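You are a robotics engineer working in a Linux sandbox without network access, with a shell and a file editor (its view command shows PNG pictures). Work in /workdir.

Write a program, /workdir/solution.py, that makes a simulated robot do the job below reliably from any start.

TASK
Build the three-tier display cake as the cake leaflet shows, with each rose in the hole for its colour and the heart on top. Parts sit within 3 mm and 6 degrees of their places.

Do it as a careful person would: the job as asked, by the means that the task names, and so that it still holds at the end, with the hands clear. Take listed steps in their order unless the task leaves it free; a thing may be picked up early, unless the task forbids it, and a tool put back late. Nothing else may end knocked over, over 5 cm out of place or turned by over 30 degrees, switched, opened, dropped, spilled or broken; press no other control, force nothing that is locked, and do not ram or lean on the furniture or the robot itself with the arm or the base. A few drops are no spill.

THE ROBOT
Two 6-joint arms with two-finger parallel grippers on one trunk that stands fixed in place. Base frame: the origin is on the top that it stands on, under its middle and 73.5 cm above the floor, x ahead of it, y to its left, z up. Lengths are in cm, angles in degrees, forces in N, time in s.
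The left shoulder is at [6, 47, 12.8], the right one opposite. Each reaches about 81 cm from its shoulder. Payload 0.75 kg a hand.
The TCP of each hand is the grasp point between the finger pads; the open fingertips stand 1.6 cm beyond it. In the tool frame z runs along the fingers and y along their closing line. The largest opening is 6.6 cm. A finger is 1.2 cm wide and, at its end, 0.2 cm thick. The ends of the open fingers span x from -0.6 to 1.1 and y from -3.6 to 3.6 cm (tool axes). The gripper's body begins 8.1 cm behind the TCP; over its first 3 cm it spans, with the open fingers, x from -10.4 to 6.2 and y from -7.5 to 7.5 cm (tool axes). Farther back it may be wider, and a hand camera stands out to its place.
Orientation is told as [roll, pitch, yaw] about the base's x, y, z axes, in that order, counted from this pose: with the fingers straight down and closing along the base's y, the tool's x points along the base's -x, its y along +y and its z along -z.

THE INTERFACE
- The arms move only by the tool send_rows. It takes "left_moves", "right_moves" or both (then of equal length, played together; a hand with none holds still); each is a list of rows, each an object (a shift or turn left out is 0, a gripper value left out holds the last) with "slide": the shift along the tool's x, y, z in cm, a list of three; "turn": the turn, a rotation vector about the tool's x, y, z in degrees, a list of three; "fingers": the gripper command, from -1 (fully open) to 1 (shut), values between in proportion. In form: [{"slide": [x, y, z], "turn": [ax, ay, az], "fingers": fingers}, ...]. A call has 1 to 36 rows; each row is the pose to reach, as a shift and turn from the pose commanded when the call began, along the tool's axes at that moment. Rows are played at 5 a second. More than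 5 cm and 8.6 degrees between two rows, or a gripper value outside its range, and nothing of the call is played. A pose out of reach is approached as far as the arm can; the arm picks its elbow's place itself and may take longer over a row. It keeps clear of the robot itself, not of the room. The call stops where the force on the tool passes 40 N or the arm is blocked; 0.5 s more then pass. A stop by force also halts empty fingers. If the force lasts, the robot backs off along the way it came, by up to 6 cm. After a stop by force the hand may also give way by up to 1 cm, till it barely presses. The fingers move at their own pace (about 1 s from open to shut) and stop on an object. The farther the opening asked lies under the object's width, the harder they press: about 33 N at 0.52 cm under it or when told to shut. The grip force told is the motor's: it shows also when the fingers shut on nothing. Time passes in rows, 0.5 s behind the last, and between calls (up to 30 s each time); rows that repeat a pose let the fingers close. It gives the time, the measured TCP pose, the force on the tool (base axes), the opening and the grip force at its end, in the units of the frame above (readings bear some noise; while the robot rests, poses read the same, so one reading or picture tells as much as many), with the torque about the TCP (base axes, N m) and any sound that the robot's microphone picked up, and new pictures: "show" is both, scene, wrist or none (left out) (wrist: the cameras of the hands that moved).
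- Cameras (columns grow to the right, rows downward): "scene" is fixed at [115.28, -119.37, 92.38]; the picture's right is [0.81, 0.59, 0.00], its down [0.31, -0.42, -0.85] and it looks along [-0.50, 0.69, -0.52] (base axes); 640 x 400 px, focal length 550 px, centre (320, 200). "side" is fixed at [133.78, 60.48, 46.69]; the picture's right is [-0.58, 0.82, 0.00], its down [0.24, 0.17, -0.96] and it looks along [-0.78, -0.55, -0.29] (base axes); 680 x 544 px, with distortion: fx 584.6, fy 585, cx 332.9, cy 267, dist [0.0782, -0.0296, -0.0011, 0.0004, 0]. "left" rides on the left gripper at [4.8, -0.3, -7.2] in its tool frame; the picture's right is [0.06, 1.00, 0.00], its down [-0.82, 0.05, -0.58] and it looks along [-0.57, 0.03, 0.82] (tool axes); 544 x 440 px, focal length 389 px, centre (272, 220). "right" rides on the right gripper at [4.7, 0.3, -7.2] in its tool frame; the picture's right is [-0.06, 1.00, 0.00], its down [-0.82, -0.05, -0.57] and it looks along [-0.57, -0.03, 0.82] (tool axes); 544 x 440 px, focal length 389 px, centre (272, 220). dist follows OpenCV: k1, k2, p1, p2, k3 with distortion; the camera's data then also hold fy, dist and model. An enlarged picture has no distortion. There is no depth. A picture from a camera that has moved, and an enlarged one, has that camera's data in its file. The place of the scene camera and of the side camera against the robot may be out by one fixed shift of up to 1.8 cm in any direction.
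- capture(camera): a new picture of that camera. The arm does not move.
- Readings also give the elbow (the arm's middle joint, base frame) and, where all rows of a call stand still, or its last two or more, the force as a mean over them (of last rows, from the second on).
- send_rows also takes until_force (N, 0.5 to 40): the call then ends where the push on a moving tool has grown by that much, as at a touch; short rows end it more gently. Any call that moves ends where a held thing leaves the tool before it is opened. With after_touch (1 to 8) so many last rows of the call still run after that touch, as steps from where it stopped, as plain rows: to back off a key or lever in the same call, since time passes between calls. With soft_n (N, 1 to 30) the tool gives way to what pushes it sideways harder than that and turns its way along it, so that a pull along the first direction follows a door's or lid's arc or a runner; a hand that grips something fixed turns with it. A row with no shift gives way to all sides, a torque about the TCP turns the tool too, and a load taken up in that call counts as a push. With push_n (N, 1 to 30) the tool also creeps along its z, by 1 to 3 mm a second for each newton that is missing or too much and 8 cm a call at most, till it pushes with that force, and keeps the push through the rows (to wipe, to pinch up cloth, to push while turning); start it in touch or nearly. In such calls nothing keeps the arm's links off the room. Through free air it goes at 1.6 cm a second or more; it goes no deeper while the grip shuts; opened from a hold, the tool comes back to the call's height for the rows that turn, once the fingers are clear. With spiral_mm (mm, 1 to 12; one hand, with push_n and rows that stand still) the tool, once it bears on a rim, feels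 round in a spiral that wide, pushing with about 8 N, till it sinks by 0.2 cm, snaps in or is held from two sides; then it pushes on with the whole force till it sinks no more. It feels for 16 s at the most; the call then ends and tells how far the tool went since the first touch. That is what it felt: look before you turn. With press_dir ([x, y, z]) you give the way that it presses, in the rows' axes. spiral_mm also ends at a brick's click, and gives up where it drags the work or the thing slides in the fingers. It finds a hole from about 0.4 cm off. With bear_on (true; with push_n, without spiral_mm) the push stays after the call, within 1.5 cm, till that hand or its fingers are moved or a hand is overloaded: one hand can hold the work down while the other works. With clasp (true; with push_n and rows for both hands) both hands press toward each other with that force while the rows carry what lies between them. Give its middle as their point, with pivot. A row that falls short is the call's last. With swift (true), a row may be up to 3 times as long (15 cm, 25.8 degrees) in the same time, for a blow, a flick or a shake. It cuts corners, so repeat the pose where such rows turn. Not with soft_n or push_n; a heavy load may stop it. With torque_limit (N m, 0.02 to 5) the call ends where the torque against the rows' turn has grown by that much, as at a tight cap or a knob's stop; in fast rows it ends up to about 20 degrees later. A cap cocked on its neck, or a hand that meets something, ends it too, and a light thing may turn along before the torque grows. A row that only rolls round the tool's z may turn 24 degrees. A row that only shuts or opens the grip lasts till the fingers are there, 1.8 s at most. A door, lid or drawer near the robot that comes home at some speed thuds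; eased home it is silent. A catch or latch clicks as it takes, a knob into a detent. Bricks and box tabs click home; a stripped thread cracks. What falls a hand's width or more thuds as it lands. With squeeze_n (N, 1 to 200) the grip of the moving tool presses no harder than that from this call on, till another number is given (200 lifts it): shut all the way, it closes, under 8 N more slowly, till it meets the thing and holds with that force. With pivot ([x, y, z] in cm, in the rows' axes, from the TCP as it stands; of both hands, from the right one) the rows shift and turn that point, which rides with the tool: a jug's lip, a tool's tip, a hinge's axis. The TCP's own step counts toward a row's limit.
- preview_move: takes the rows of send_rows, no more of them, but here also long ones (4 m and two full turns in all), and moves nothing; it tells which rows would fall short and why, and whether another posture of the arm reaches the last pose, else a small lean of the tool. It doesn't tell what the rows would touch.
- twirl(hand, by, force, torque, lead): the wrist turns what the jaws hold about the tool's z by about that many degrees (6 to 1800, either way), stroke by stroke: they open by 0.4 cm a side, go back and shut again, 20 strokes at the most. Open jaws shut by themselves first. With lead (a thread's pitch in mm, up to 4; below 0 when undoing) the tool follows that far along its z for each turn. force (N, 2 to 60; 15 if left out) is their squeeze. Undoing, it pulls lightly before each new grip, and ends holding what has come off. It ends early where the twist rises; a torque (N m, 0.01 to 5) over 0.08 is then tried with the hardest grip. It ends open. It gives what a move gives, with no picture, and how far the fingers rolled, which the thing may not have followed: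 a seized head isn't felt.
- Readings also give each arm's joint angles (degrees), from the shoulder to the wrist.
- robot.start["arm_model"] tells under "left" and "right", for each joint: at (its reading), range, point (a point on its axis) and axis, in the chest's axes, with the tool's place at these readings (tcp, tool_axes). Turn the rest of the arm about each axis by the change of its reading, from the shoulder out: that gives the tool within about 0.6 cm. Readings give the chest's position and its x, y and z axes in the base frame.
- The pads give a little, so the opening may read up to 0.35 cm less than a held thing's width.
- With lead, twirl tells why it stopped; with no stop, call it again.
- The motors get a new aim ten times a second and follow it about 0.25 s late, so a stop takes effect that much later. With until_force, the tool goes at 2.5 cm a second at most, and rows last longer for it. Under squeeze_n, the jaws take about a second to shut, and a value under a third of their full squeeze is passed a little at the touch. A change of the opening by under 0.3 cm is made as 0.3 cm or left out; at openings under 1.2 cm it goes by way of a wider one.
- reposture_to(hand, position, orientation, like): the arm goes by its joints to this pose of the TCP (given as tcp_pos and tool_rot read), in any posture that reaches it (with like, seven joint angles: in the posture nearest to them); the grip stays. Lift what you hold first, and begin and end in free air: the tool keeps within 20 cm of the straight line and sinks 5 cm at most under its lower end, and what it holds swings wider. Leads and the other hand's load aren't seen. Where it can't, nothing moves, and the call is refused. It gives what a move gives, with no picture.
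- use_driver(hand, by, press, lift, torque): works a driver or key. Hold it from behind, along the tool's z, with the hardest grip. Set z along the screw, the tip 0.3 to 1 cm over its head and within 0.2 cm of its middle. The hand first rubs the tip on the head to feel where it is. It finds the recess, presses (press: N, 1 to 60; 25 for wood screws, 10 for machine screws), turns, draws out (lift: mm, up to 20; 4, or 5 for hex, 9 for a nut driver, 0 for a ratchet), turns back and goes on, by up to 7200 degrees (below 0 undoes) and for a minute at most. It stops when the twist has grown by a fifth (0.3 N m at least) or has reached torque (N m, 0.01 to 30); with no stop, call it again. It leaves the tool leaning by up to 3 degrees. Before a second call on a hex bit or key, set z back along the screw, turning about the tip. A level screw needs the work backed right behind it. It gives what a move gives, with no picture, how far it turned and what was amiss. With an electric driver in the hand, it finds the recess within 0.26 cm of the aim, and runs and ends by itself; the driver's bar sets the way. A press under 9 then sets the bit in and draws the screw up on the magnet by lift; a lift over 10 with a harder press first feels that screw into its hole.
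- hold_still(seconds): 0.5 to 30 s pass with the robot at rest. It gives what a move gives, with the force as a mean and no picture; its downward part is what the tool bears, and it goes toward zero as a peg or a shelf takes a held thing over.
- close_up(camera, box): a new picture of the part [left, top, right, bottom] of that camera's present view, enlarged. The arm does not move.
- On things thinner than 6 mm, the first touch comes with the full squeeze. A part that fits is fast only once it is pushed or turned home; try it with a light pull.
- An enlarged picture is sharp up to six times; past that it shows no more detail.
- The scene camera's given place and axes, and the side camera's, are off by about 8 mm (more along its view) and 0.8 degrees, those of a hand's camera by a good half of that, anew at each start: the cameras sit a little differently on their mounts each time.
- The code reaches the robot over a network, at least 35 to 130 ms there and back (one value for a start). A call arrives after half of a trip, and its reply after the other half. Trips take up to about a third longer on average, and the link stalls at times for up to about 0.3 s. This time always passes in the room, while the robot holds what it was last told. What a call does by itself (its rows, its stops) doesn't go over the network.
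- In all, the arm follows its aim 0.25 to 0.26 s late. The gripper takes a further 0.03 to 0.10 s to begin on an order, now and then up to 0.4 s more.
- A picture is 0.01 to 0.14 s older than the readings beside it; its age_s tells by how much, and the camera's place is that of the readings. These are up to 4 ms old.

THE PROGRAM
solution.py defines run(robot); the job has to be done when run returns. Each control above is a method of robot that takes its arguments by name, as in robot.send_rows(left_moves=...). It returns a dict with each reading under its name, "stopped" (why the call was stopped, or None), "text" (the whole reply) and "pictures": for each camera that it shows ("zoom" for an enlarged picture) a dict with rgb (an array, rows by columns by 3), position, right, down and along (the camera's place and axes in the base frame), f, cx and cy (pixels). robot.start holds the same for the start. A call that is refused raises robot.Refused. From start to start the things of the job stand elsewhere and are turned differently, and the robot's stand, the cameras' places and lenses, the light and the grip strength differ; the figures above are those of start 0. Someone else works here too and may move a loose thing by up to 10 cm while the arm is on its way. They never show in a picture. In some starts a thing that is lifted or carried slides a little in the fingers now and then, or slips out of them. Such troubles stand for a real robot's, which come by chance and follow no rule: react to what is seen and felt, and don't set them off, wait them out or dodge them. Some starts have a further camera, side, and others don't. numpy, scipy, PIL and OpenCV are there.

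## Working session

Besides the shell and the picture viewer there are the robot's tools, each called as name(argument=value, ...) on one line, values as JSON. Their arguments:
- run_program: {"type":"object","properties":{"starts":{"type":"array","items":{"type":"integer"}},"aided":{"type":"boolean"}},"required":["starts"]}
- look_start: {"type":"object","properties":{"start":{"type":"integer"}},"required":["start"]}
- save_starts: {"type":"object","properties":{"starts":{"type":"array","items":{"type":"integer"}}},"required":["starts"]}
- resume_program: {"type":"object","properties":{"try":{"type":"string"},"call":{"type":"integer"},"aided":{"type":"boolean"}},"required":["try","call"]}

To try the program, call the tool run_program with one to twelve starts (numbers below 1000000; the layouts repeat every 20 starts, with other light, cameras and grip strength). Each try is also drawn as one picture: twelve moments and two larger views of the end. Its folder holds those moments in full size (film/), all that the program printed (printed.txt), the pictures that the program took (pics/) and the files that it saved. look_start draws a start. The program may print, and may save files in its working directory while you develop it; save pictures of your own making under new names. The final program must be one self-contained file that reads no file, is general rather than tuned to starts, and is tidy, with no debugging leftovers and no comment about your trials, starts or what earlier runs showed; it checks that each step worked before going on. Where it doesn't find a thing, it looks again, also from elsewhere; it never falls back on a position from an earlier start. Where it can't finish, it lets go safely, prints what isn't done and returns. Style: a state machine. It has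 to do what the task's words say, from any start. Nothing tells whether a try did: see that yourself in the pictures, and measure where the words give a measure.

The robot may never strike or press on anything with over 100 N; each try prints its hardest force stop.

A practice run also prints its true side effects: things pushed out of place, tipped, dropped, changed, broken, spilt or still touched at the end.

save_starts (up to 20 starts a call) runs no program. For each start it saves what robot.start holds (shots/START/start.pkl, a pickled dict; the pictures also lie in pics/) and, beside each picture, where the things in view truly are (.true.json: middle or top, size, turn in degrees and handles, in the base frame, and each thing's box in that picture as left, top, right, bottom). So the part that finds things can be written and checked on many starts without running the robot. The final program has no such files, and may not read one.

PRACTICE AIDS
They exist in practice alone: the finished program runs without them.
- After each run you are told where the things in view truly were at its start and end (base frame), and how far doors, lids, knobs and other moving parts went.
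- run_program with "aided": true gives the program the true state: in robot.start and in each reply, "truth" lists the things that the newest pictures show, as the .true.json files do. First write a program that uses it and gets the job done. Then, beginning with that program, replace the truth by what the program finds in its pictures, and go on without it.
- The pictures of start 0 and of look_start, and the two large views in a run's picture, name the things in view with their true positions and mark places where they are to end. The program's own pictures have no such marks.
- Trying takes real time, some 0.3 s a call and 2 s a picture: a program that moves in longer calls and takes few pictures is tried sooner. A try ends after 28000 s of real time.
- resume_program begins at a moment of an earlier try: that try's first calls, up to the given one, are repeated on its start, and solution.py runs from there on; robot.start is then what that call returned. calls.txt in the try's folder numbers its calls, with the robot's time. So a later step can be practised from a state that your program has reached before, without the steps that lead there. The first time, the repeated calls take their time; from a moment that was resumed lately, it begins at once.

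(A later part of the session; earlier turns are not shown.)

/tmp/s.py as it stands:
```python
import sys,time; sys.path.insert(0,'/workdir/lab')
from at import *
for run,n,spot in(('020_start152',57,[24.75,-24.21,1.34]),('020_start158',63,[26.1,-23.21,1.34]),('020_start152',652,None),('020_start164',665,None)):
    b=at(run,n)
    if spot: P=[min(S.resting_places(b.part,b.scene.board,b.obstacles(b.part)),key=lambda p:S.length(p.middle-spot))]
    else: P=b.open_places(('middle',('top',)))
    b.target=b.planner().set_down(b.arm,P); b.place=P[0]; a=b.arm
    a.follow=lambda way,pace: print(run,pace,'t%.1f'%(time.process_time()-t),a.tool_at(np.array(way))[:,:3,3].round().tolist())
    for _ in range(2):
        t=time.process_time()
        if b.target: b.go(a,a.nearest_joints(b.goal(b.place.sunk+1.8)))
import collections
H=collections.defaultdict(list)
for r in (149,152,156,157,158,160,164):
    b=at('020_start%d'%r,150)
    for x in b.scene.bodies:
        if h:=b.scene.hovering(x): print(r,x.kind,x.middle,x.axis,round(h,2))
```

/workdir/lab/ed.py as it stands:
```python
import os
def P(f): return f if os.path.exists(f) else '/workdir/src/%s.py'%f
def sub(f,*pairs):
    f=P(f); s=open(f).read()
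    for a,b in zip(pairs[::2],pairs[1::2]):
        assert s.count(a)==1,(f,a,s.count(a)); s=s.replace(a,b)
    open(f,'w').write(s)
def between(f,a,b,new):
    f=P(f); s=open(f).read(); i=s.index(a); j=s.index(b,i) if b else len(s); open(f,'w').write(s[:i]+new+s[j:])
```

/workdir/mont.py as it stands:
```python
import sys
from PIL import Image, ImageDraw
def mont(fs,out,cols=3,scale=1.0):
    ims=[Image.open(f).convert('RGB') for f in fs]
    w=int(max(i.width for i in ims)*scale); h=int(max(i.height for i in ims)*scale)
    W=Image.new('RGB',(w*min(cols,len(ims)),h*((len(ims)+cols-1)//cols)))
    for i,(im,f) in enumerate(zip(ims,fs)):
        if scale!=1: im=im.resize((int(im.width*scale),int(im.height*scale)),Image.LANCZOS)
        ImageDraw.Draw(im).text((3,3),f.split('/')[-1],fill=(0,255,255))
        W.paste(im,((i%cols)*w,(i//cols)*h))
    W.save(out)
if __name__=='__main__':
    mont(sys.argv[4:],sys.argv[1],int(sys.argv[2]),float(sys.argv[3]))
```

View /workdir/v/e1.png

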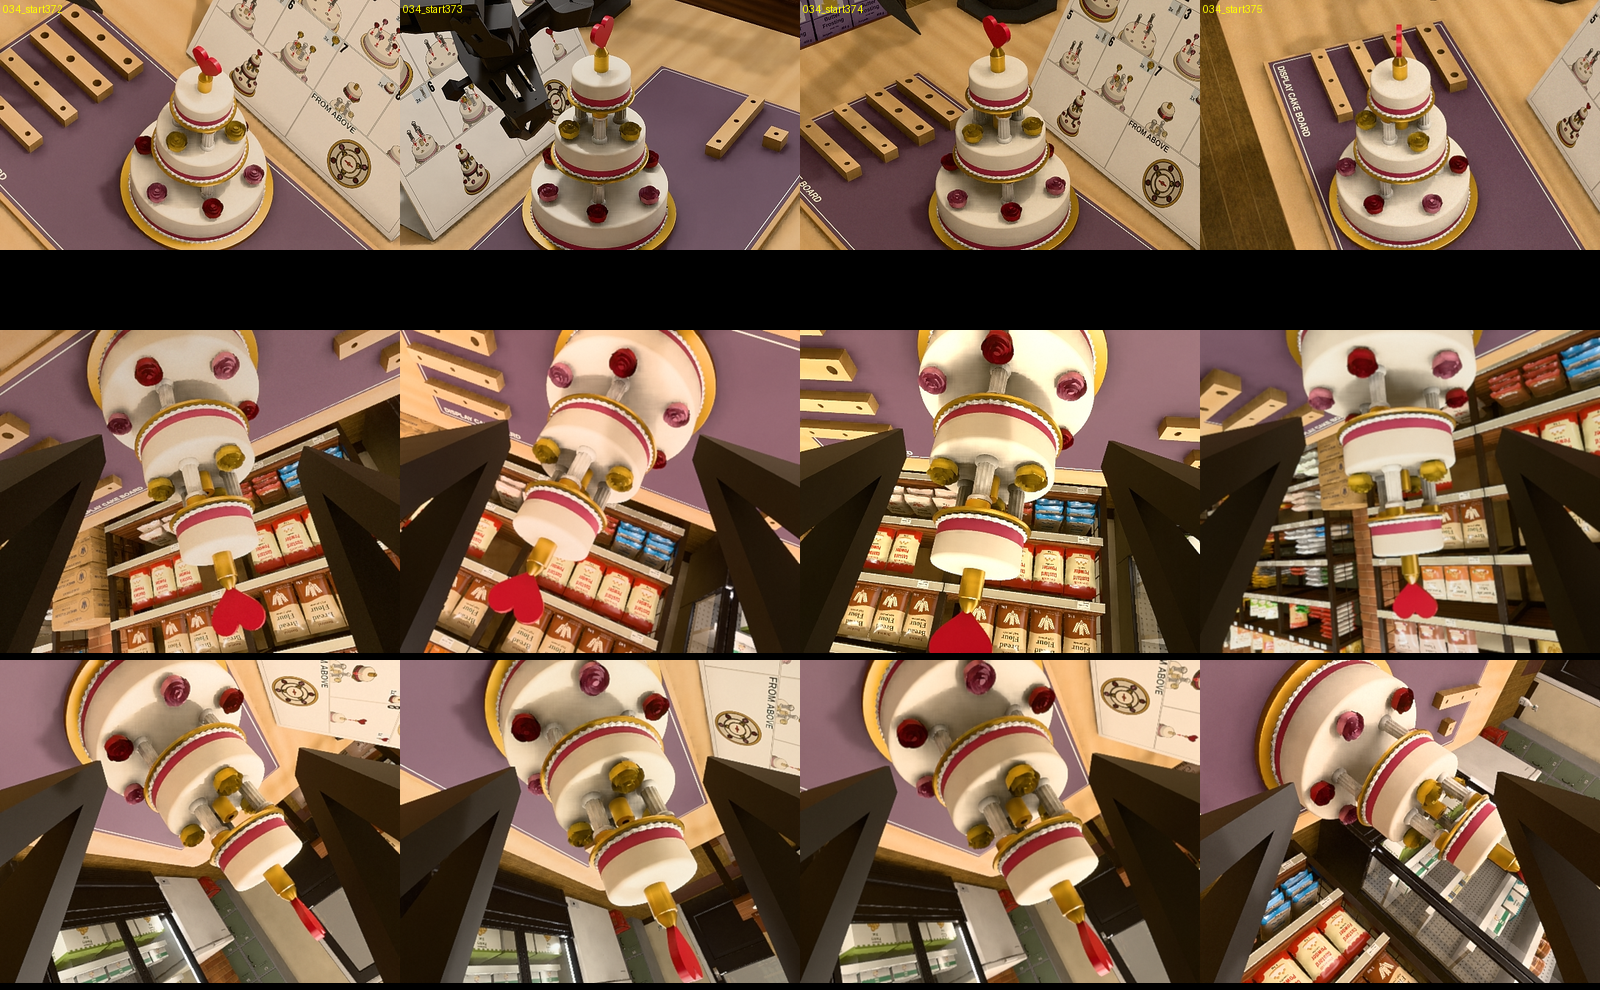

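View /workdir/v/e2.png

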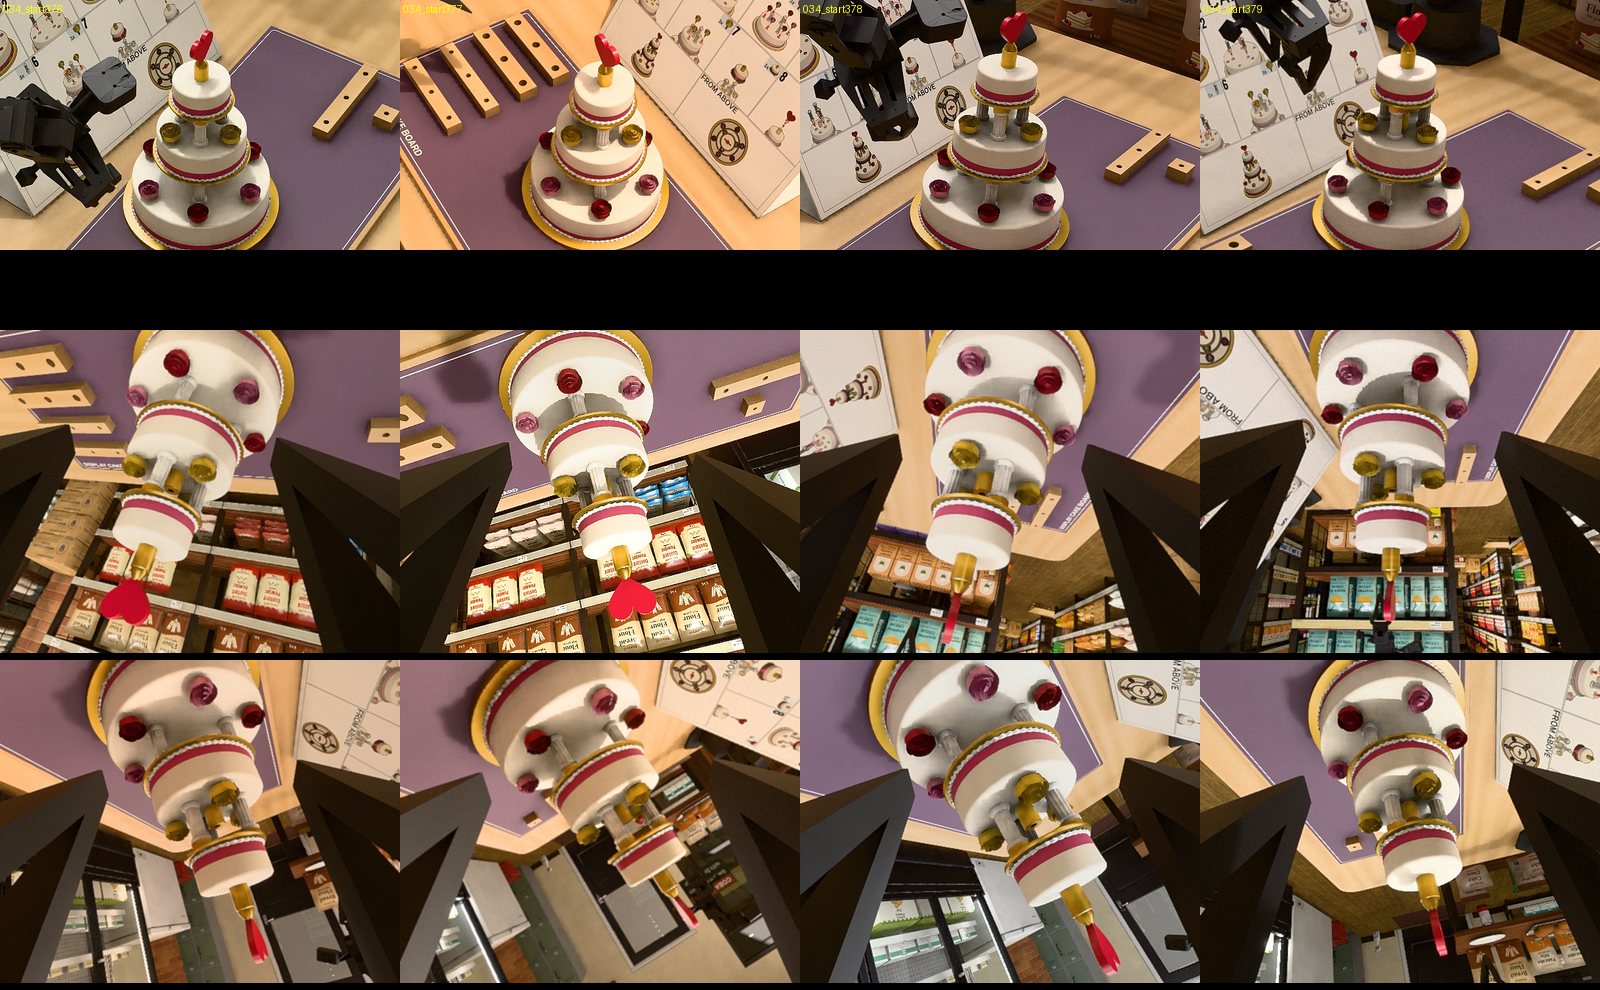

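run_program(starts=[380,381,382,383,384,385,386,387])

```text
start 380: the program ran to its end; ended at 1440 s after 1000 calls; force stops 0; side effects: none; picture: runs/035_start380/film.png
truly, at the start (base frame, cm): bottom tier middle [47.0, -0.9, 4.1], turned 69.0 degrees; pillar middle [46.7, -30.8, 3.6], turned -113.0 degrees; pillar middle [57.9, -20.6, 3.0], turned -26.0 degrees; pillar middle [45.2, -41.9, 1.0], turned 5.0 degrees; pillar middle [46.4, -26.6, 3.3], turned -16.0 degrees; pillar middle [52.2, -23.6, 4.5], turned 88.0 degrees; red rose middle [62.5, -24.6, 3.0], turned -82.0 degrees; red rose middle [50.7, -36.1, 1.8], turned -91.0 degrees; middle tier middle [38.5, 22.5, 4.9], turned 90.0 degrees; red rose middle [56.1, 24.4, 3.0], turned -63.0 degrees; pink rose middle [51.8, -32.1, 2.3], turned -61.0 degrees; pink rose middle [30.2, -25.4, 1.8], turned 66.0 degrees; pillar middle [62.8, -16.6, 2.2], turned -129.0 degrees; pink rose middle [64.9, 11.4, 1.8], turned -11.0 degrees; yellow rose middle [46.3, -18.6, 3.0], turned -103.0 degrees; yellow rose middle [57.4, -27.9, 3.0], turned -76.0 degrees
truly, at the end (base frame, cm): bottom tier middle [47.0, -0.9, 4.1], turned 69.0 degrees; pillar middle [47.5, -3.8, 17.6], turned -150.0 degrees; pillar middle [42.7, 0.8, 8.5], turned 178.0 degrees; pillar middle [50.6, 1.9, 8.5], turned 76.0 degrees; pillar middle [49.3, 0.9, 17.6], turned 36.0 degrees; pillar middle [47.7, -5.5, 8.5], turned 167.0 degrees; red rose middle [39.9, 1.9, 7.2], turned -17.0 degrees; red rose middle [48.2, -8.4, 7.2], turned -62.0 degrees; middle tier middle [47.0, -0.9, 14.7], turned -51.0 degrees; red rose middle [53.0, 3.8, 7.2], turned -127.0 degrees; pink rose middle [54.1, -3.7, 7.2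], turned 72.0 degrees; pink rose middle [41.1, -5.6, 7.2], turned 52.0 degrees; pillar middle [44.4, 0.1, 17.6], turned -133.0 degrees; pink rose middle [45.8, 6.6, 7.2], turned -17.0 degrees; yellow rose middle [46.3, 3.4, 16.3], turned 174.0 degrees; yellow rose middle [43.7, -3.7, 16.3], turned -46.0 degrees
Not found: nothing
The left arm takes a red rose to a better spot.
The left arm takes a red rose to a better spot.
The right arm takes a pillar to the cake.
The pillar sits in its place.
The right arm takes a pillar to the cake.
The pillar sits in its place.
The right arm takes a pillar to the cake.
The pillar sits in its place.
The left arm takes a red rose to the cake.
The red rose sits in its place.
The right arm takes a pink rose to the cake.
The pink rose sits in its place.
The left arm takes a pink rose to the cake.
The pink rose sits in its place.
The right arm takes a red rose to the cake.
The red rose sits in its place.
The right arm takes a red rose to the cake.
The red rose sits in its place.
The right arm takes a pink rose to the cake.
The pink rose sits in its place.
The left arm takes a middle tier to the cake.
The middle tier sits in its place.
The right arm takes a pillar to the cake.
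The pillar sits in its place.
The right arm takes a pillar to the cake.
The pillar sits in its place.
The right arm takes a pillar to the cake.
The right arm takes a pillar to the cake.
The pillar sits in its place.
The left arm takes a yellow rose to the cake.
The yellow rose doesn't go in.
The yellow rose doesn't go in.
The yellow rose does not sit in its place.
The right arm takes a yellow rose to a better spot.
The left arm takes a middle tier to the cake.
The middle tier sits in its place.
The right arm takes a yellow rose to the cake.
The yellow rose sits in its place.
The right arm takes a yellow rose to the cake.
The yellow rose sits in its place.
The right arm takes a yellow rose to the cake.
The yellow rose sits in its place.
The left arm takes a top tier to the cake.
The top tier sits in its place.
The left arm takes a heart to the cake.
The heart sits in its place.
The cake is built.

start 381: the program ran to its end; ended at 1293 s after 786 calls; force stops 0; side effects: none; picture: runs/035_start381/film.png
truly, at the start (base frame, cm): bottom tier middle [42.5, -2.5, 4.1], turned 90.0 degrees; pillar middle [52.9, -17.3, 4.5], turned 60.0 degrees; pillar middle [62.7, -16.3, 4.5], turned 25.0 degrees; pillar middle [28.5, -26.5, 1.4], turned 91.0 degrees; pillar middle [30.3, -31.1, 3.3], turned -85.0 degrees; pillar middle [41.2, -20.2, 4.5], turned 64.0 degrees; red rose middle [62.3, -50.4, 1.1], turned -16.0 degrees; red rose middle [55.9, -10.5, 3.0], turned -107.0 degrees; middle tier middle [38.5, 17.5, 4.9], turned 90.0 degrees; red rose middle [49.3, 11.6, 3.0], turned -99.0 degrees; pink rose middle [63.8, -21.3, 3.0], turned 47.0 degrees; pink rose middle [63.6, -7.0, 3.0], turned 115.0 degrees; pillar middle [60.5, -36.3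, 4.5], turned 42.0 degrees; pink rose middle [57.4, 28.8, 3.0], turned -10.0 degrees; yellow rose middle [56.6, 5.1, 3.0], turned 12.0 degrees; yellow rose middle [64.5, -11.5, 1.8], turned -172.0 degrees
truly, at the end (base frame, cm): bottom tier middle [42.6, -2.5, 4.1], turned 90.0 degrees; pillar middle [38.0, -2.6, 8.5], turned 98.0 degrees; pillar middle [44.9, 1.4, 8.5], turned 68.0 degrees; pillar middle [44.8, -24.1, 2.2], turned -7.0 degrees; pillar middle [30.6, -5.5, 6.2], turned -95.0 degrees; pillar middle [44.9, -6.5, 8.5], turned 78.0 degrees; red rose middle [46.4, -9.1, 7.2], turned -35.0 degrees; red rose middle [35.0, -2.5, 7.2], turned -114.0 degrees; middle tier middle [27.5, -8.1, 6.8], turned -62.0 degrees; red rose middle [46.4, 4.0, 7.2], turned -105.0 degrees; pink rose middle [50.1, -2.5, 7.2], turned -173.0 degrees; pink rose middle [38.8, -9.1, 7.2], turned 139.0 degrees; pillar middle [60.4, -14.8, 2.2], turned 49.0 degrees; pink rose middle [38.8, 4.0, 7.2], turned -66.0 degrees; yellow rose middle [56.6, 5.1, 3.0], turned 12.0 degrees; yellow rose middle [64.5, -11.5, 1.8], turned -172.0 degrees
red rose sits in its place.
The left arm takes a pink rose to the cake.
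The pink rose sits in its place.
The right arm takes a pink rose to the cake.
The pink rose sits in its place.
The left arm takes a middle tier to the cake.
The middle tier sits in its place.
The right arm takes a pillar to the cake.
The pillar sits in its place.
The right arm takes a pillar to the cake.
The pillar sits in its place.
The right arm takes a pillar to the cake.
The pillar sits in its place.
The left arm takes a yellow rose to the cake.
The yellow rose doesn't go in.
The yellow rose doesn't go in.
The yellow rose does not sit in its place.
The right arm takes a middle tier to the cake.
In state carry: the right arm finds no free way
In state carry: the right arm finds no free way
The yellow rose has to be found anew.
In state carry: the right arm finds no free way
In state carry: the right arm finds no free way
In state carry: the right arm finds no free way
In state carry: the right arm finds no free way
In state carry: the right arm finds no free way
In state carry: the right arm finds no free way
In state carry: the right arm finds no free way
In state carry: the right arm finds no free way
The middle tier has to be found anew.
Not found: pillar, yellow rose
The left arm takes a middle tier to the cake.
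The middle tier has to be found anew.
Not found: middle tier, pillar
The pillar has to be found anew.
Not found: middle tier, pillar
Not found: nothing
The right arm takes a middle tier to the cake.
In state carry: the right arm finds no free way
In state carry: the right arm finds no free way
The pillar has to be found anew.
In state carry: the right arm finds no free way
In state carry: the right arm finds no free way
In state carry: the right arm finds no free way
In state carry: the right arm finds no free way
In state carry: the right arm finds no free way
In state carry: the right arm finds no free way
In state carry: the right arm finds no free way
In state carry: the right arm finds no free way
Not found: pillar
The left arm takes a middle tier to the cake.
In state take: something holds the left hand up
The left arm takes a middle tier to the cake.
In state carry: the left arm finds no free way
In state carry: the left arm finds no free way
In state carry: the left arm finds no free way
In state carry: the left arm finds no free way
In state carry: the left arm finds no free way
Not in place: 1 x middle tier, 1 x top tier, 3 x pillar, 3 x yellow rose, 1 x heart

start 382: the program ran to its end; ended at 1183 s after 826 calls; force stops 0; side effects: none; picture: runs/035_start382/film.png
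truly, at the start (base frame, cm): bottom tier middle [53.5, 2.1, 4.1], turned 96.0 degrees; pillar middle [50.9, -27.3, 4.5], turned -156.0 degrees; pillar middle [36.9, -21.6, 4.5], turned 95.0 degrees; pillar middle [60.0, -33.4, 4.5], turned 9.0 degrees; pillar middle [36.5, -27.4, 4.5], turned -94.0 degrees; pillar middle [66.8, -19.0, 4.5], turned 37.0 degrees; red rose middle [69.2, -25.2, 1.7], turned 165.0 degrees; red rose middle [51.2, -22.0, 3.0], turned 118.0 degrees; middle tier middle [43.5, 22.5, 4.9], turned 90.0 degrees; red rose middle [69.5, 27.7, 1.8], turned -133.0 degrees; pink rose middle [68.0, -1.0, 3.0], turned 73.0 degrees; pink rose middle [43.8, -22.9, 2.6], turned -142.0 degrees; pillar middle [39.1, -36.1, 3.3], turned -5.0 degrees; pink rose middle [53.3, 21.0, 3.0], turned 63.0 degrees; yellow rose middle [56.9, -29.8, 2.3], turned 89.0 degrees; yellow rose middle [51.8, -13.3, 3.0], turned -114.0 degrees
truly, at the end (base frame, cm): bottom tier middle [53.3, 2.5, 4.1], turned 96.0 degrees; pillar middle [56.1, -1.3, 8.5], turned -131.0 degrees; pillar middle [48.7, 2.0, 8.5], turned 18.0 degrees; pillar middle [55.2, 6.7, 8.5], turned 35.0 degrees; pillar middle [54.5, 5.1, 17.6], turned -15.0 degrees; pillar middle [55.0, 0.1, 17.6], turned 55.0 degrees; red rose middle [45.8, 1.7, 7.2], turned 157.0 degrees; red rose middle [57.8, -3.7, 7.2], turned -168.0 degrees; middle tier middle [53.3, 2.4, 14.7], turned -24.0 degrees; red rose middle [56.5, 9.4, 7.2], turned 132.0 degrees; pink rose middle [50.2, -4.5, 7.2], turned 118.0 degrees; pink rose middle [48.9, 8.6, 7.2], turned -52.0 degrees; pillar middle [50.5, 2.1, 17.6], turned -42.0 degrees; pink rose middle [60.9, 3.3, 7.2], turned 156.0 degrees; yellow rose middle [51.5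, -1.6, 16.3], turned -167.0 degrees; yellow rose middle [50.8, 6.0, 16.3], turned -54.0 degrees
Not found: nothing
The right arm takes a pink rose to a better spot.
The right arm takes a pink rose to a better spot.
In state take: something holds the right hand up
The right arm takes a pink rose to a better spot.
The right arm takes a pillar to the cake.
The pillar sits in its place.
The right arm takes a pillar to the cake.
The pillar sits in its place.
The right arm takes a pillar to the cake.
The pillar sits in its place.
The left arm takes a heart to a better spot.
The right arm takes a pink rose to the cake.
The pink rose sits in its place.
The left arm takes a pink rose to the cake.
The pink rose sits in its place.
The right arm takes a red rose to the cake.
The red rose sits in its place.
The left arm takes a red rose to the cake.
The red rose sits in its place.
The right arm takes a red rose to the cake.
The red rose sits in its place.
The right arm takes a pink rose to the cake.
The pink rose sits in its place.
The left arm takes a middle tier to the cake.
The middle tier sits in its place.
The right arm takes a pillar to the cake.
The pillar sits in its place.
The right arm takes a pillar to the cake.
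The pillar sits in its place.
The right arm takes a pillar to the cake.
The pillar sits in its place.
The right arm takes a yellow rose to the cake.
The fingers stopped at 3.74 cm, not at about 2.6 cm.
The left arm takes a yellow rose to the cake.
The yellow rose sits in its place.
The right arm takes a yellow rose to the cake.
The yellow rose sits in its place.
The right arm takes a yellow rose to the cake.
The yellow rose sits in its place.
The left arm takes a top tier to the cake.
The top tier sits in its place.
The left arm takes a heart to the cake.
The heart sits in its place.
The cake is built.

start 383: the program ran to its end; ended at 1540 s after 989 calls; force stops 0; side effects: none; picture: runs/035_start383/film.png
truly, at the start (base frame, cm): bottom tier middle [57.4, 0.5, 4.1], turned 90.0 degrees; pillar middle [66.8, -17.3, 4.5], turned -137.0 degrees; pillar middle [62.5, -13.8, 4.5], turned -35.0 degrees; pillar middle [39.3, 5.6, 4.5], turned -114.0 degrees; pillar middle [36.6, -31.1, 4.5], turned 62.0 degrees; pillar middle [38.9, -1.8, 4.5], turned -20.0 degrees; red rose middle [47.3, -36.1, 1.8], turned 152.0 degrees; red rose middle [54.9, -15.7, 3.0], turned 86.0 degrees; middle tier middle [43.5, 22.5, 4.9], turned 90.0 degrees; red rose middle [43.7, 8.9, 3.0], turned 134.0 degrees; pink rose middle [64.7, -29.1, 3.0], turned -63.0 degrees; pink rose middle [57.0, -40.2, 1.0], turned 82.0 degrees; pillar middle [31.8, -35.4, 1.0], turned -89.0 degrees; pink rose middle [62.6, 41.5, 1.8], turned -13.0 degrees; yellow rose middle [69.5, -24.9, 1.8], turned 73.0 degrees; yellow rose middle [39.6, -36.1, 1.8], turned 95.0 degrees
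truly, at the end (base frame, cm): bottom tier middle [57.4, 0.5, 4.1], turned 90.0 degrees; pillar middle [52.8, 0.4, 8.5], turned -110.0 degrees; pillar middle [59.7, -3.6, 8.5], turned -22.0 degrees; pillar middle [59.8, 4.5, 8.5], turned -52.0 degrees; pillar middle [54.1, -0.3, 17.7], turned 172.0 degrees; pillar middle [58.5, 2.1, 18.1], turned 13.0 degrees; red rose middle [49.8, 0.5, 7.2], turned 135.0 degrees; red rose middle [61.2, -6.1, 7.2], turned 81.0 degrees; middle tier middle [57.2, -0.1, 14.9], turned 89.0 degrees; red rose middle [61.3, 7.1, 7.2], turned 124.0 degrees; pink rose middle [65.0, 0.5, 7.2], turned -69.0 degrees; pink rose middle [53.6, -6.0, 7.2], turned 27.0 degrees; pillar middle [58.5, -2.9, 17.7], turned 108.0 degrees; pink rose middle [53.6, 7.1, 7.2], turned -32.0 degrees; yellow rose middle [54.9, -4.0, 16.2], turned 113.0 degrees; yellow rose middle [61.5, -0.2, 16.8], turned 124.0 degrees
ed rose to the cake.
The red rose sits in its place.
The left arm takes a red rose to the cake.
The red rose sits in its place.
The right arm takes a red rose to the cake.
The red rose sits in its place.
The right arm takes a pink rose to the cake.
The pink rose sits in its place.
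The left arm takes a pink rose to the cake.
The left arm takes a pink rose to the cake.
The left arm takes a pink rose to the cake.
The pink rose sits in its place.
The left arm takes a middle tier to the cake.
The middle tier sits in its place.
The right arm takes a pillar to the cake.
The pillar sits in its place.
The left arm takes a pillar to the cake.
The pillar sits in its place.
The right arm takes a pillar to the cake.
The pillar sits in its place.
The right arm takes a yellow rose to the cake.
The yellow rose sits in its place.
The left arm takes a yellow rose to the cake.
The yellow rose sits in its place.
The right arm takes a yellow rose to the cake.
The right arm takes a yellow rose to a better spot.
The right arm takes a yellow rose to the cake.
The yellow rose sits in its place.
The left arm takes a top tier to the cake.
The place under the top tier has moved.
The top tier does not sit in its place.
The middle tier has to be found anew.
Not found: middle tier, pillar, pillar
The yellow rose has to be found anew.
The yellow rose has to be found anew.
Not found: middle tier, pillar, yellow rose
The pillar has to be found anew.
Not found: middle tier, pillar, pillar
Not found: middle tier, pillar, pillar
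The yellow rose has to be found anew.
The yellow rose has to be found anew.
Not found: middle tier, yellow rose
The pillar has to be found anew.
The yellow rose has to be found anew.
The pillar has to be found anew.
The yellow rose has to be found anew.
Not found: middle tier, pillar, pillar
The pillar has to be found anew.
The yellow rose has to be found anew.
The yellow rose has to be found anew.
Not found: middle tier, pillar, pillar, pillar, yellow rose
Not found: middle tier, pillar, pillar, pillar
The yellow rose has to be found anew.
The yellow rose has to be found anew.
The yellow rose has to be found anew.
Not found: middle tier, yellow rose
The pillar has to be found anew.
The yellow rose has to be found anew.
The pillar has to be found anew.
The yellow rose has to be found anew.
Not found: pillar, pillar
The pillar has to be found anew.
Not found: nothing
Not found: nothing
Not in place: 1 x middle tier, 1 x top tier, 3 x pillar, 3 x yellow rose, 1 x heart

start 384: the program ran to its end; ended at 1140 s after 803 calls; force stops 0; side effects: none; picture: runs/035_start384/film.png
truly, at the start (base frame, cm): bottom tier middle [42.5, -2.5, 4.1], turned 90.0 degrees; pillar middle [45.6, -24.7, 4.5], turned -108.0 degrees; pillar middle [49.8, -21.6, 4.5], turned 36.0 degrees; pillar middle [40.4, -25.0, 4.0], turned 139.0 degrees; pillar middle [32.6, -39.6, 4.5], turned 4.0 degrees; pillar middle [59.4, -8.9, 4.5], turned -15.0 degrees; red rose middle [30.1, -31.0, 1.8], turned -65.0 degrees; red rose middle [61.8, -16.5, 3.0], turned -39.0 degrees; middle tier middle [38.5, 17.5, 4.9], turned 90.0 degrees; red rose middle [61.3, 20.1, 3.0], turned -34.0 degrees; pink rose middle [47.5, -17.2, 3.0], turned 79.0 degrees; pink rose middle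 [61.6, -38.2, 3.0], turned -7.0 degrees; pillar middle [51.5, -31.5, 4.5], turned -139.0 degrees; pink rose middle [52.2, 12.2, 3.0], turned -171.0 degrees; yellow rose middle [33.4, -18.5, 3.0], turned 61.0 degrees; yellow rose middle [45.3, -32.0, 2.2], turned 60.0 degrees
truly, at the end (base frame, cm): bottom tier middle [42.5, -2.5, 4.1], turned 90.0 degrees; pillar middle [44.0, -0.1, 17.6], turned -172.0 degrees; pillar middle [43.9, -5.1, 17.6], turned 47.0 degrees; pillar middle [39.6, -2.5, 17.6], turned -165.0 degrees; pillar middle [44.8, -6.5, 8.5], turned 107.0 degrees; pillar middle [44.8, 1.5, 8.5], turned 11.0 degrees; red rose middle [34.9, -2.5, 7.2], turned -142.0 degrees; red rose middle [46.3, -9.0, 7.2], turned 81.0 degrees; middle tier middle [42.5, -2.6, 14.7], turned -31.0 degrees; red rose middle [46.3, 4.1, 7.2], turned -104.0 degrees; pink rose middle [50.1, -2.5, 7.2], turned 165.0 degrees; pink rose middle [38.7, -9.1, 7.2], turned 65.0 degrees; pillar middle [37.9, -2.5, 8.5], turned -107.0 degrees; pink rose middle [38.7, 4.1, 7.2], turned 170.0 degrees; yellow rose middle [40.3, -6.4, 16.3], turned -10.0 degrees; yellow rose middle [46.9, -2.7, 16.3], turned 150.0 degrees
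Not found: nothing
The right arm takes a pillar to the cake.
The pillar sits in its place.
The right arm takes a pillar to the cake.
The pillar sits in its place.
The right arm takes a pillar to the cake.
The pillar sits in its place.
The right arm takes a pink rose to the cake.
The pink rose has to be found anew.
Not found: nothing
The right arm takes a pink rose to the cake.
The pink rose doesn't go in.
The pink rose sits in its place.
The left arm takes a red rose to the cake.
The red rose sits in its place.
The right arm takes a red rose to the cake.
The red rose sits in its place.
The left arm takes a pink rose to the cake.
The pink rose sits in its place.
The right arm takes a red rose to the cake.
The red rose sits in its place.
The right arm takes a pink rose to the cake.
The pink rose sits in its place.
The left arm takes a middle tier to the cake.
The middle tier sits in its place.
The right arm takes a pillar to the cake.
The pillar sits in its place.
The right arm takes a pillar to the cake.
The pillar sits in its place.
The right arm takes a pillar to the cake.
The pillar sits in its place.
The right arm takes a yellow rose to the cake.
The yellow rose doesn't go in.
The yellow rose doesn't go in.
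The yellow rose sits in its place.
The left arm takes a yellow rose to the cake.
The yellow rose sits in its place.
The right arm takes a yellow rose to the cake.
The yellow rose sits in its place.
The left arm takes a top tier to the cake.
The left arm takes a top tier to the cake.
The top tier sits in its place.
The left arm takes a heart to the cake.
The heart sits in its place.
The cake is built.

start 385: the program ran to its end; ended at 1004 s after 711 calls; force stops 0; side effects: none; picture: runs/035_start385/film.png
truly, at the start (base frame, cm): bottom tier middle [42.5, -2.5, 4.1], turned 90.0 degrees; pillar middle [62.8, -35.9, 4.5], turned 164.0 degrees; pillar middle [41.3, -39.7, 4.5], turned -15.0 degrees; pillar middle [63.7, -16.6, 4.5], turned -125.0 degrees; pillar middle [38.2, -17.5, 4.5], turned -32.0 degrees; pillar middle [61.4, -12.2, 4.5], turned 149.0 degrees; red rose middle [45.5, -19.7, 3.0], turned 84.0 degrees; red rose middle [51.4, -28.6, 2.3], turned -114.0 degrees; middle tier middle [38.4, 29.4, 4.9], turned 91.0 degrees; red rose middle [62.9, 31.3, 3.0], turned 60.0 degrees; pink rose middle [33.3, -18.5, 3.0], turned 121.0 degrees; pink rose middle [64.2, -23.3, 1.7], turned -149.0 degrees; pillar middle [51.4, -16.4, 4.5], turned 139.0 degrees; pink rose middle [56.1, 10.8, 3.0], turned 158.0 degrees; yellow rose middle [37.1, -41.2, 1.8], turned 102.0 degrees; yellow rose middle [30.4, -27.8, 1.8], turned 43.0 degrees
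truly, at the end (base frame, cm): bottom tier middle [42.5, -2.5, 4.1], turned 90.0 degrees; pillar middle [39.7, -2.4, 17.6], turned -123.0 degrees; pillar middle [44.0, -5.0, 17.6], turned 112.0 degrees; pillar middle [44.8, -6.4, 8.5], turned -103.0 degrees; pillar middle [44.1, 0.0, 17.6], turned -34.0 degrees; pillar middle [37.9, -2.5, 8.5], turned 175.0 degrees; red rose middle [46.3, -9.1, 7.2], turned 86.0 degrees; red rose middle [34.9, -2.5, 7.2], turned -51.0 degrees; middle tier middle [42.6, -2.5, 14.7], turned 90.0 degrees; red rose middle [46.3, 4.0, 7.2], turned 7.0 degrees; pink rose middle [38.7, 4.1, 7.2], turned 176.0 degrees; pink rose middle [38.7, -9.1, 7.2], turned -121.0 degrees; pillar middle [44.8, 1.5, 8.5], turned 145.0 degrees; pink rose middle [50.1, -2.5, 7.2], turned -157.0 degrees; yellow rose middle [47.0, -2.4, 16.3], turned 92.0 degrees; yellow rose middle [40.4, -6.2, 16.3], turned 136.0 degrees
Not found: nothing
The right arm takes a pillar to the cake.
The pillar sits in its place.
The right arm takes a pillar to the cake.
The pillar sits in its place.
The right arm takes a pillar to the cake.
The pillar sits in its place.
The left arm takes a pink rose to the cake.
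The pink rose sits in its place.
The right arm takes a pink rose to the cake.
The pink rose sits in its place.
The left arm takes a red rose to the cake.
The red rose sits in its place.
The right arm takes a red rose to the cake.
The red rose sits in its place.
The right arm takes a pink rose to the cake.
The pink rose sits in its place.
The right arm takes a red rose to a better spot.
The right arm takes a red rose to the cake.
The red rose sits in its place.
The left arm takes a middle tier to the cake.
The middle tier sits in its place.
The right arm takes a pillar to the cake.
The pillar sits in its place.
The right arm takes a pillar to the cake.
The right arm takes a pillar to the cake.
The pillar sits in its place.
The right arm takes a pillar to the cake.
The pillar sits in its place.
The right arm takes a yellow rose to the cake.
The yellow rose sits in its place.
The left arm takes a yellow rose to the cake.
The left arm takes a yellow rose to the cake.
The yellow rose sits in its place.
The right arm takes a yellow rose to the cake.
The yellow rose sits in its place.
The left arm takes a top tier to the cake.
The top tier sits in its place.
The left arm takes a heart to the cake.
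The fingers stopped at 0.00 cm, not at about 4.5 cm.
The left arm takes a heart to the cake.
The heart sits in its place.
The cake is built.

start 386: the program ran to its end; ended at 976 s after 685 calls; force stops 0; side effects: none; picture: runs/035_start386/film.png
truly, at the start (base frame, cm): bottom tier middle [42.5, -2.5, 4.1], turned 90.0 degrees; pillar middle [40.3, -39.7, 4.5], turned -98.0 degrees; pillar middle [45.7, -38.4, 4.5], turned -129.0 degrees; pillar middle [36.0, -24.0, 4.7], turned -27.0 degrees; pillar middle [31.4, -39.4, 4.5], turned 166.0 degrees; pillar middle [32.3, -34.7, 4.5], turned -160.0 degrees; red rose middle [63.2, -14.3, 3.0], turned 55.0 degrees; red rose middle [45.5, -24.3, 2.3], turned -86.0 degrees; middle tier middle [38.5, 17.5, 4.9], turned 90.0 degrees; red rose middle [54.6, 13.6, 3.0], turned 134.0 degrees; pink rose middle [30.5, -28.9, 1.8], turned -98.0 degrees; pink rose middle [41.8, -30.0, 3.4], turned 133.0 degrees; pillar middle [58.3, 0.8, 4.5], turned 24.0 degrees; pink rose middle [61.1, 7.5, 3.0], turned -80.0 degrees; yellow rose middle [39.2, -18.5, 3.0], turned 37.0 degrees; yellow rose middle [42.1, -24.1, 3.4], turned -95.0 degrees
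truly, at the end (base frame, cm): bottom tier middle [42.5, -2.5, 4.1], turned 90.0 degrees; pillar middle [44.0, -5.1, 17.6], turned 59.0 degrees; pillar middle [44.8, -6.5, 8.5], turned -101.0 degrees; pillar middle [37.9, -2.5, 8.5], turned 4.0 degrees; pillar middle [44.8, 1.5, 8.5], turned 162.0 degrees; pillar middle [39.7, -2.6, 17.6], turned -68.0 degrees; red rose middle [34.9, -2.5, 7.2], turned 81.0 degrees; red rose middle [46.3, -9.1, 7.2], turned -108.0 degrees; middle tier middle [42.5, -2.5, 14.7], turned -30.0 degrees; red rose middle [46.3, 4.1, 7.2], turned 113.0 degrees; pink rose middle [50.1, -2.5, 7.2], turned 17.0 degrees; pink rose middle [38.7, -9.1, 7.2], turned 113.0 degrees; pillar middle [44.0, -0.1, 17.6], turned 4.0 degrees; pink rose middle [38.7, 4.1, 7.2], turned -117.0 degrees; yellow rose middle [40.3, -6.4, 16.3], turned 19.0 degrees; yellow rose middle [46.9, -2.5, 16.3], turned -82.0 degrees
Not found: nothing
The right arm takes a pillar to the cake.
The pillar sits in its place.
The right arm takes a pillar to the cake.
The red rose has to be found anew.
The pillar sits in its place.
Not found: nothing
The right arm takes a pillar to the cake.
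The pillar sits in its place.
The right arm takes a pink rose to the cake.
The pink rose sits in its place.
The left arm takes a red rose to the cake.
The red rose sits in its place.
The right arm takes a red rose to the cake.
The red rose sits in its place.
The left arm takes a pink rose to the cake.
The pink rose sits in its place.
The right arm takes a red rose to the cake.
The red rose sits in its place.
The right arm takes a pink rose to the cake.
The pink rose sits in its place.
The left arm takes a middle tier to the cake.
In state lift: the left arm: stopped in row 7 (left hand): the held thing left the tool; the commanded pose is now the measured one
The middle tier has to be found anew.
Not found: nothing
The left arm takes a middle tier to the cake.
The middle tier sits in its place.
The left arm takes a pillar to the cake.
The pillar sits in its place.
The right arm takes a pillar to the cake.
The pillar sits in its place.
The right arm takes a pillar to the cake.
The pillar sits in its place.
The right arm takes a yellow rose to the cake.
The yellow rose sits in its place.
The left arm takes a yellow rose to the cake.
The yellow rose sits in its place.
The right arm takes a yellow rose to the cake.
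The yellow rose sits in its place.
The left arm takes a top tier to the cake.
The top tier sits in its place.
The left arm takes a heart to the cake.
The heart sits in its place.
The cake is built.

start 387: the program ran to its end; ended at 977 s after 664 calls; force stops 0; side effects: none; picture: runs/035_start387/film.png
truly, at the start (base frame, cm): bottom tier middle [42.9, -2.2, 4.1], turned 90.0 degrees; pillar middle [59.1, -8.1, 4.5], turned -129.0 degrees; pillar middle [63.8, -35.9, 4.5], turned -123.0 degrees; pillar middle [53.2, -19.5, 4.5], turned 162.0 degrees; pillar middle [33.6, -21.0, 4.5], turned -74.0 degrees; pillar middle [47.7, -38.2, 4.5], turned 64.0 degrees; red rose middle [30.4, -37.9, 1.8], turned 159.0 degrees; red rose middle [62.0, -40.9, 1.8], turned -73.0 degrees; middle tier middle [38.9, 17.8, 4.9], turned 90.0 degrees; red rose middle [63.7, 31.4, 3.0], turned 30.0 degrees; pink rose middle [52.7, -37.3, 3.0], turned 58.0 degrees; pink rose middle [63.3, -1.0, 3.0], turned 162.0 degrees; pillar middle [58.2, -18.4, 4.5], turned 60.0 degrees; pink rose middle [56.2, -0.2, 3.0], turned 1.0 degrees; yellow rose middle [42.4, -29.6, 3.5], turned -168.0 degrees; yellow rose middle [63.8, -23.7, 3.0], turned -130.0 degrees
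truly, at the end (base frame, cm): bottom tier middle [42.9, -2.2, 4.1], turned 90.0 degrees; pillar middle [44.5, 0.3, 17.6], turned -139.0 degrees; pillar middle [44.4, -4.7, 17.6], turned -36.0 degrees; pillar middle [45.2, 1.8, 8.5], turned 176.0 degrees; pillar middle [40.1, -2.2, 17.6], turned -59.0 degrees; pillar middle [45.2, -6.2, 8.5], turned 104.0 degrees; red rose middle [35.3, -2.2, 7.2], turned -125.0 degrees; red rose middle [46.7, -8.8, 7.2], turned -26.0 degrees; middle tier middle [43.0, -2.2, 14.7], turned -30.0 degrees; red rose middle [46.7, 4.4, 7.2], turned -28.0 degrees; pink rose middle [39.1, -8.7, 7.2], turned 121.0 degrees; pink rose middle [50.4, -2.2, 7.2], turned -149.0 degrees; pillar middle [38.3, -2.2, 8.5], turned 126.0 degrees; pink rose middle [39.1, 4.4, 7.2], turned -28.0 degrees; yellow rose middle [47.3, -2.2, 16.3], turned 0.0 degrees; yellow rose middle [40.8, -6.0, 16.3], turned -92.0 degrees
Not found: pillar
Not found: nothing
The right arm takes a pillar to the cake.
The pillar sits in its place.
The right arm takes a pillar to the cake.
The pillar sits in its place.
The right arm takes a pillar to the cake.
The pillar sits in its place.
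The right arm takes a pink rose to the cake.
The pink rose sits in its place.
The left arm takes a red rose to the cake.
The red rose sits in its place.
The right arm takes a red rose to the cake.
The red rose sits in its place.
The right arm takes a red rose to the cake.
The red rose sits in its place.
The left arm takes a pink rose to the cake.
The pink rose sits in its place.
The right arm takes a pink rose to the cake.
The pink rose sits in its place.
The left arm takes a middle tier to the cake.
The middle tier sits in its place.
The right arm takes a pillar to the cake.
The pillar sits in its place.
The right arm takes a pillar to the cake.
The pillar sits in its place.
The right arm takes a pillar to the cake.
The pillar sits in its place.
The right arm takes a yellow rose to the cake.
The yellow rose sits in its place.
The left arm takes a yellow rose to the cake.
The yellow rose sits in its place.
The right arm takes a yellow rose to the cake.
The yellow rose sits in its place.
The left arm takes a top tier to the cake.
The top tier sits in its place.
The left arm takes a heart to the cake.
The heart sits in its place.
The cake is built.
```

```bash
cd /workdir && wc -l src/*.py exp/*.py lab/* see.py ed.py mk.sh | tail -80; cat mk.sh; cat lab/bycall.py
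```

```text
     21 lab/e3.py
     20 lab/e4.py
      9 lab/ed.py
    139 lab/em3.pkl
     21 lab/em3.py
     16 lab/ends.py
   1630 lab/err.pkl
     17 lab/f1.py
     20 lab/f2.py
     20 lab/f3.py
     17 lab/final_truth.py
     19 lab/fing.pkl
     64 lab/fing.py
     98 lab/fit_run.py
      0 lab/fits
     17 lab/fix1.py
     22 lab/fix2.py
    180 lab/g1.pkl
     25 lab/g1.py
      9 lab/g2.py
    345 lab/g3.pkl
     34 lab/g3.py
     21 lab/g4.py
     54 lab/glob_fit.py
     10 lab/grips.py
     24 lab/h1.py
     12 lab/h2.py
     17 lab/h3.py
     12 lab/h4.py
     29 lab/h5.py
     32 lab/h6.py
     16 lab/h7.py
     17 lab/h8.py
     13 lab/h9.py
    202 lab/hard.pkl
    440 lab/hard2.pkl
     25 lab/k1.py
     30 lab/k2.py
     20 lab/k3.py
     28 lab/k4.py
      9 lab/k5.py
     13 lab/k6.py
     10 lab/k7.py
      0 lab/kit.json
     11 lab/kit.py
      0 lab/kit_new.json
     95 lab/kit_template.txt
     24 lab/l0.py
     36 lab/l1.py
    135 lab/l2.py
     36 lab/label.py
     45 lab/lib.py
     14 lab/m1.py
     25 lab/miss.py
      5 lab/mv.py
     17 lab/mvd.py
      8 lab/n1.py
      3 lab/odd.sh
     25 lab/p1.py
     26 lab/p2.py
     11 lab/p3.py
     14 lab/p4.py
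     17 lab/p5.py
      8 lab/pack.py
     42 lab/replay.py
     29 lab/runs.py
     29 lab/see.py
     16 lab/slips.py
   6048 lab/solution_026.py
      0 lab/src_026
     13 lab/t1.py
     37 lab/t2.py
     12 lab/t3.py
      9 lab/t_far.py
     11 lab/t_mount.py
      3 lab/tr.sh
    143 lab/train.py
     11 lab/wk.py
      6 mk.sh
  17391 total
#!/bin/bash
# mk.sh final | mk.sh [seated transfers]
cd /workdir
if [ "$1" = final ]; then cat src/*.py > solution.py; else
( cat src/*.py; echo "LIMIT=dict(seated=${1:-99},transfers=${2:-60},trust=${3:-0},noroses=${4:-0},wall=${WALL:-3900}); STATE_NAMES='prepare survey choose approach take lift carry align insert release withdraw recover verify finish nudge watch lower'.split()"; cat exp/dev.py ) > solution.py; fi
python3 -c "import ast;ast.parse(open('solution.py').read())"
"""bycall.py run cols scale call call ... -> v/a.png"""
import sys,glob,os
sys.path.insert(0,'/workdir')
from mont import mont
def table(run):
    calls=[l.split() for l in open(run+'/calls.txt')]
    pic=[int(c[0]) for c in calls if c[3] in('capture','close_up')]
    fs=sorted([f for f in glob.glob(run+'/pics/*.png') if not os.path.basename(f).startswith('000')],key=lambda f:int(os.path.basename(f).split('_')[0]))
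    assert len(pic)==len(fs),(len(pic),len(fs))
    return dict(zip(pic,fs))
if __name__=='__main__':
    T=table(sys.argv[1]); ns=[int(x) for x in sys.argv[4:]]
    print({n:os.path.basename(T[n]) for n in ns})
    mont([T[n] for n in ns],'/workdir/v/a.png',int(sys.argv[2]),float(sys.argv[3]))wc: lab/fits: Is a directory
wc: lab/src_026: Is a directory
wc: see.py: No such file or directory
wc: ed.py: No such file or directory
```

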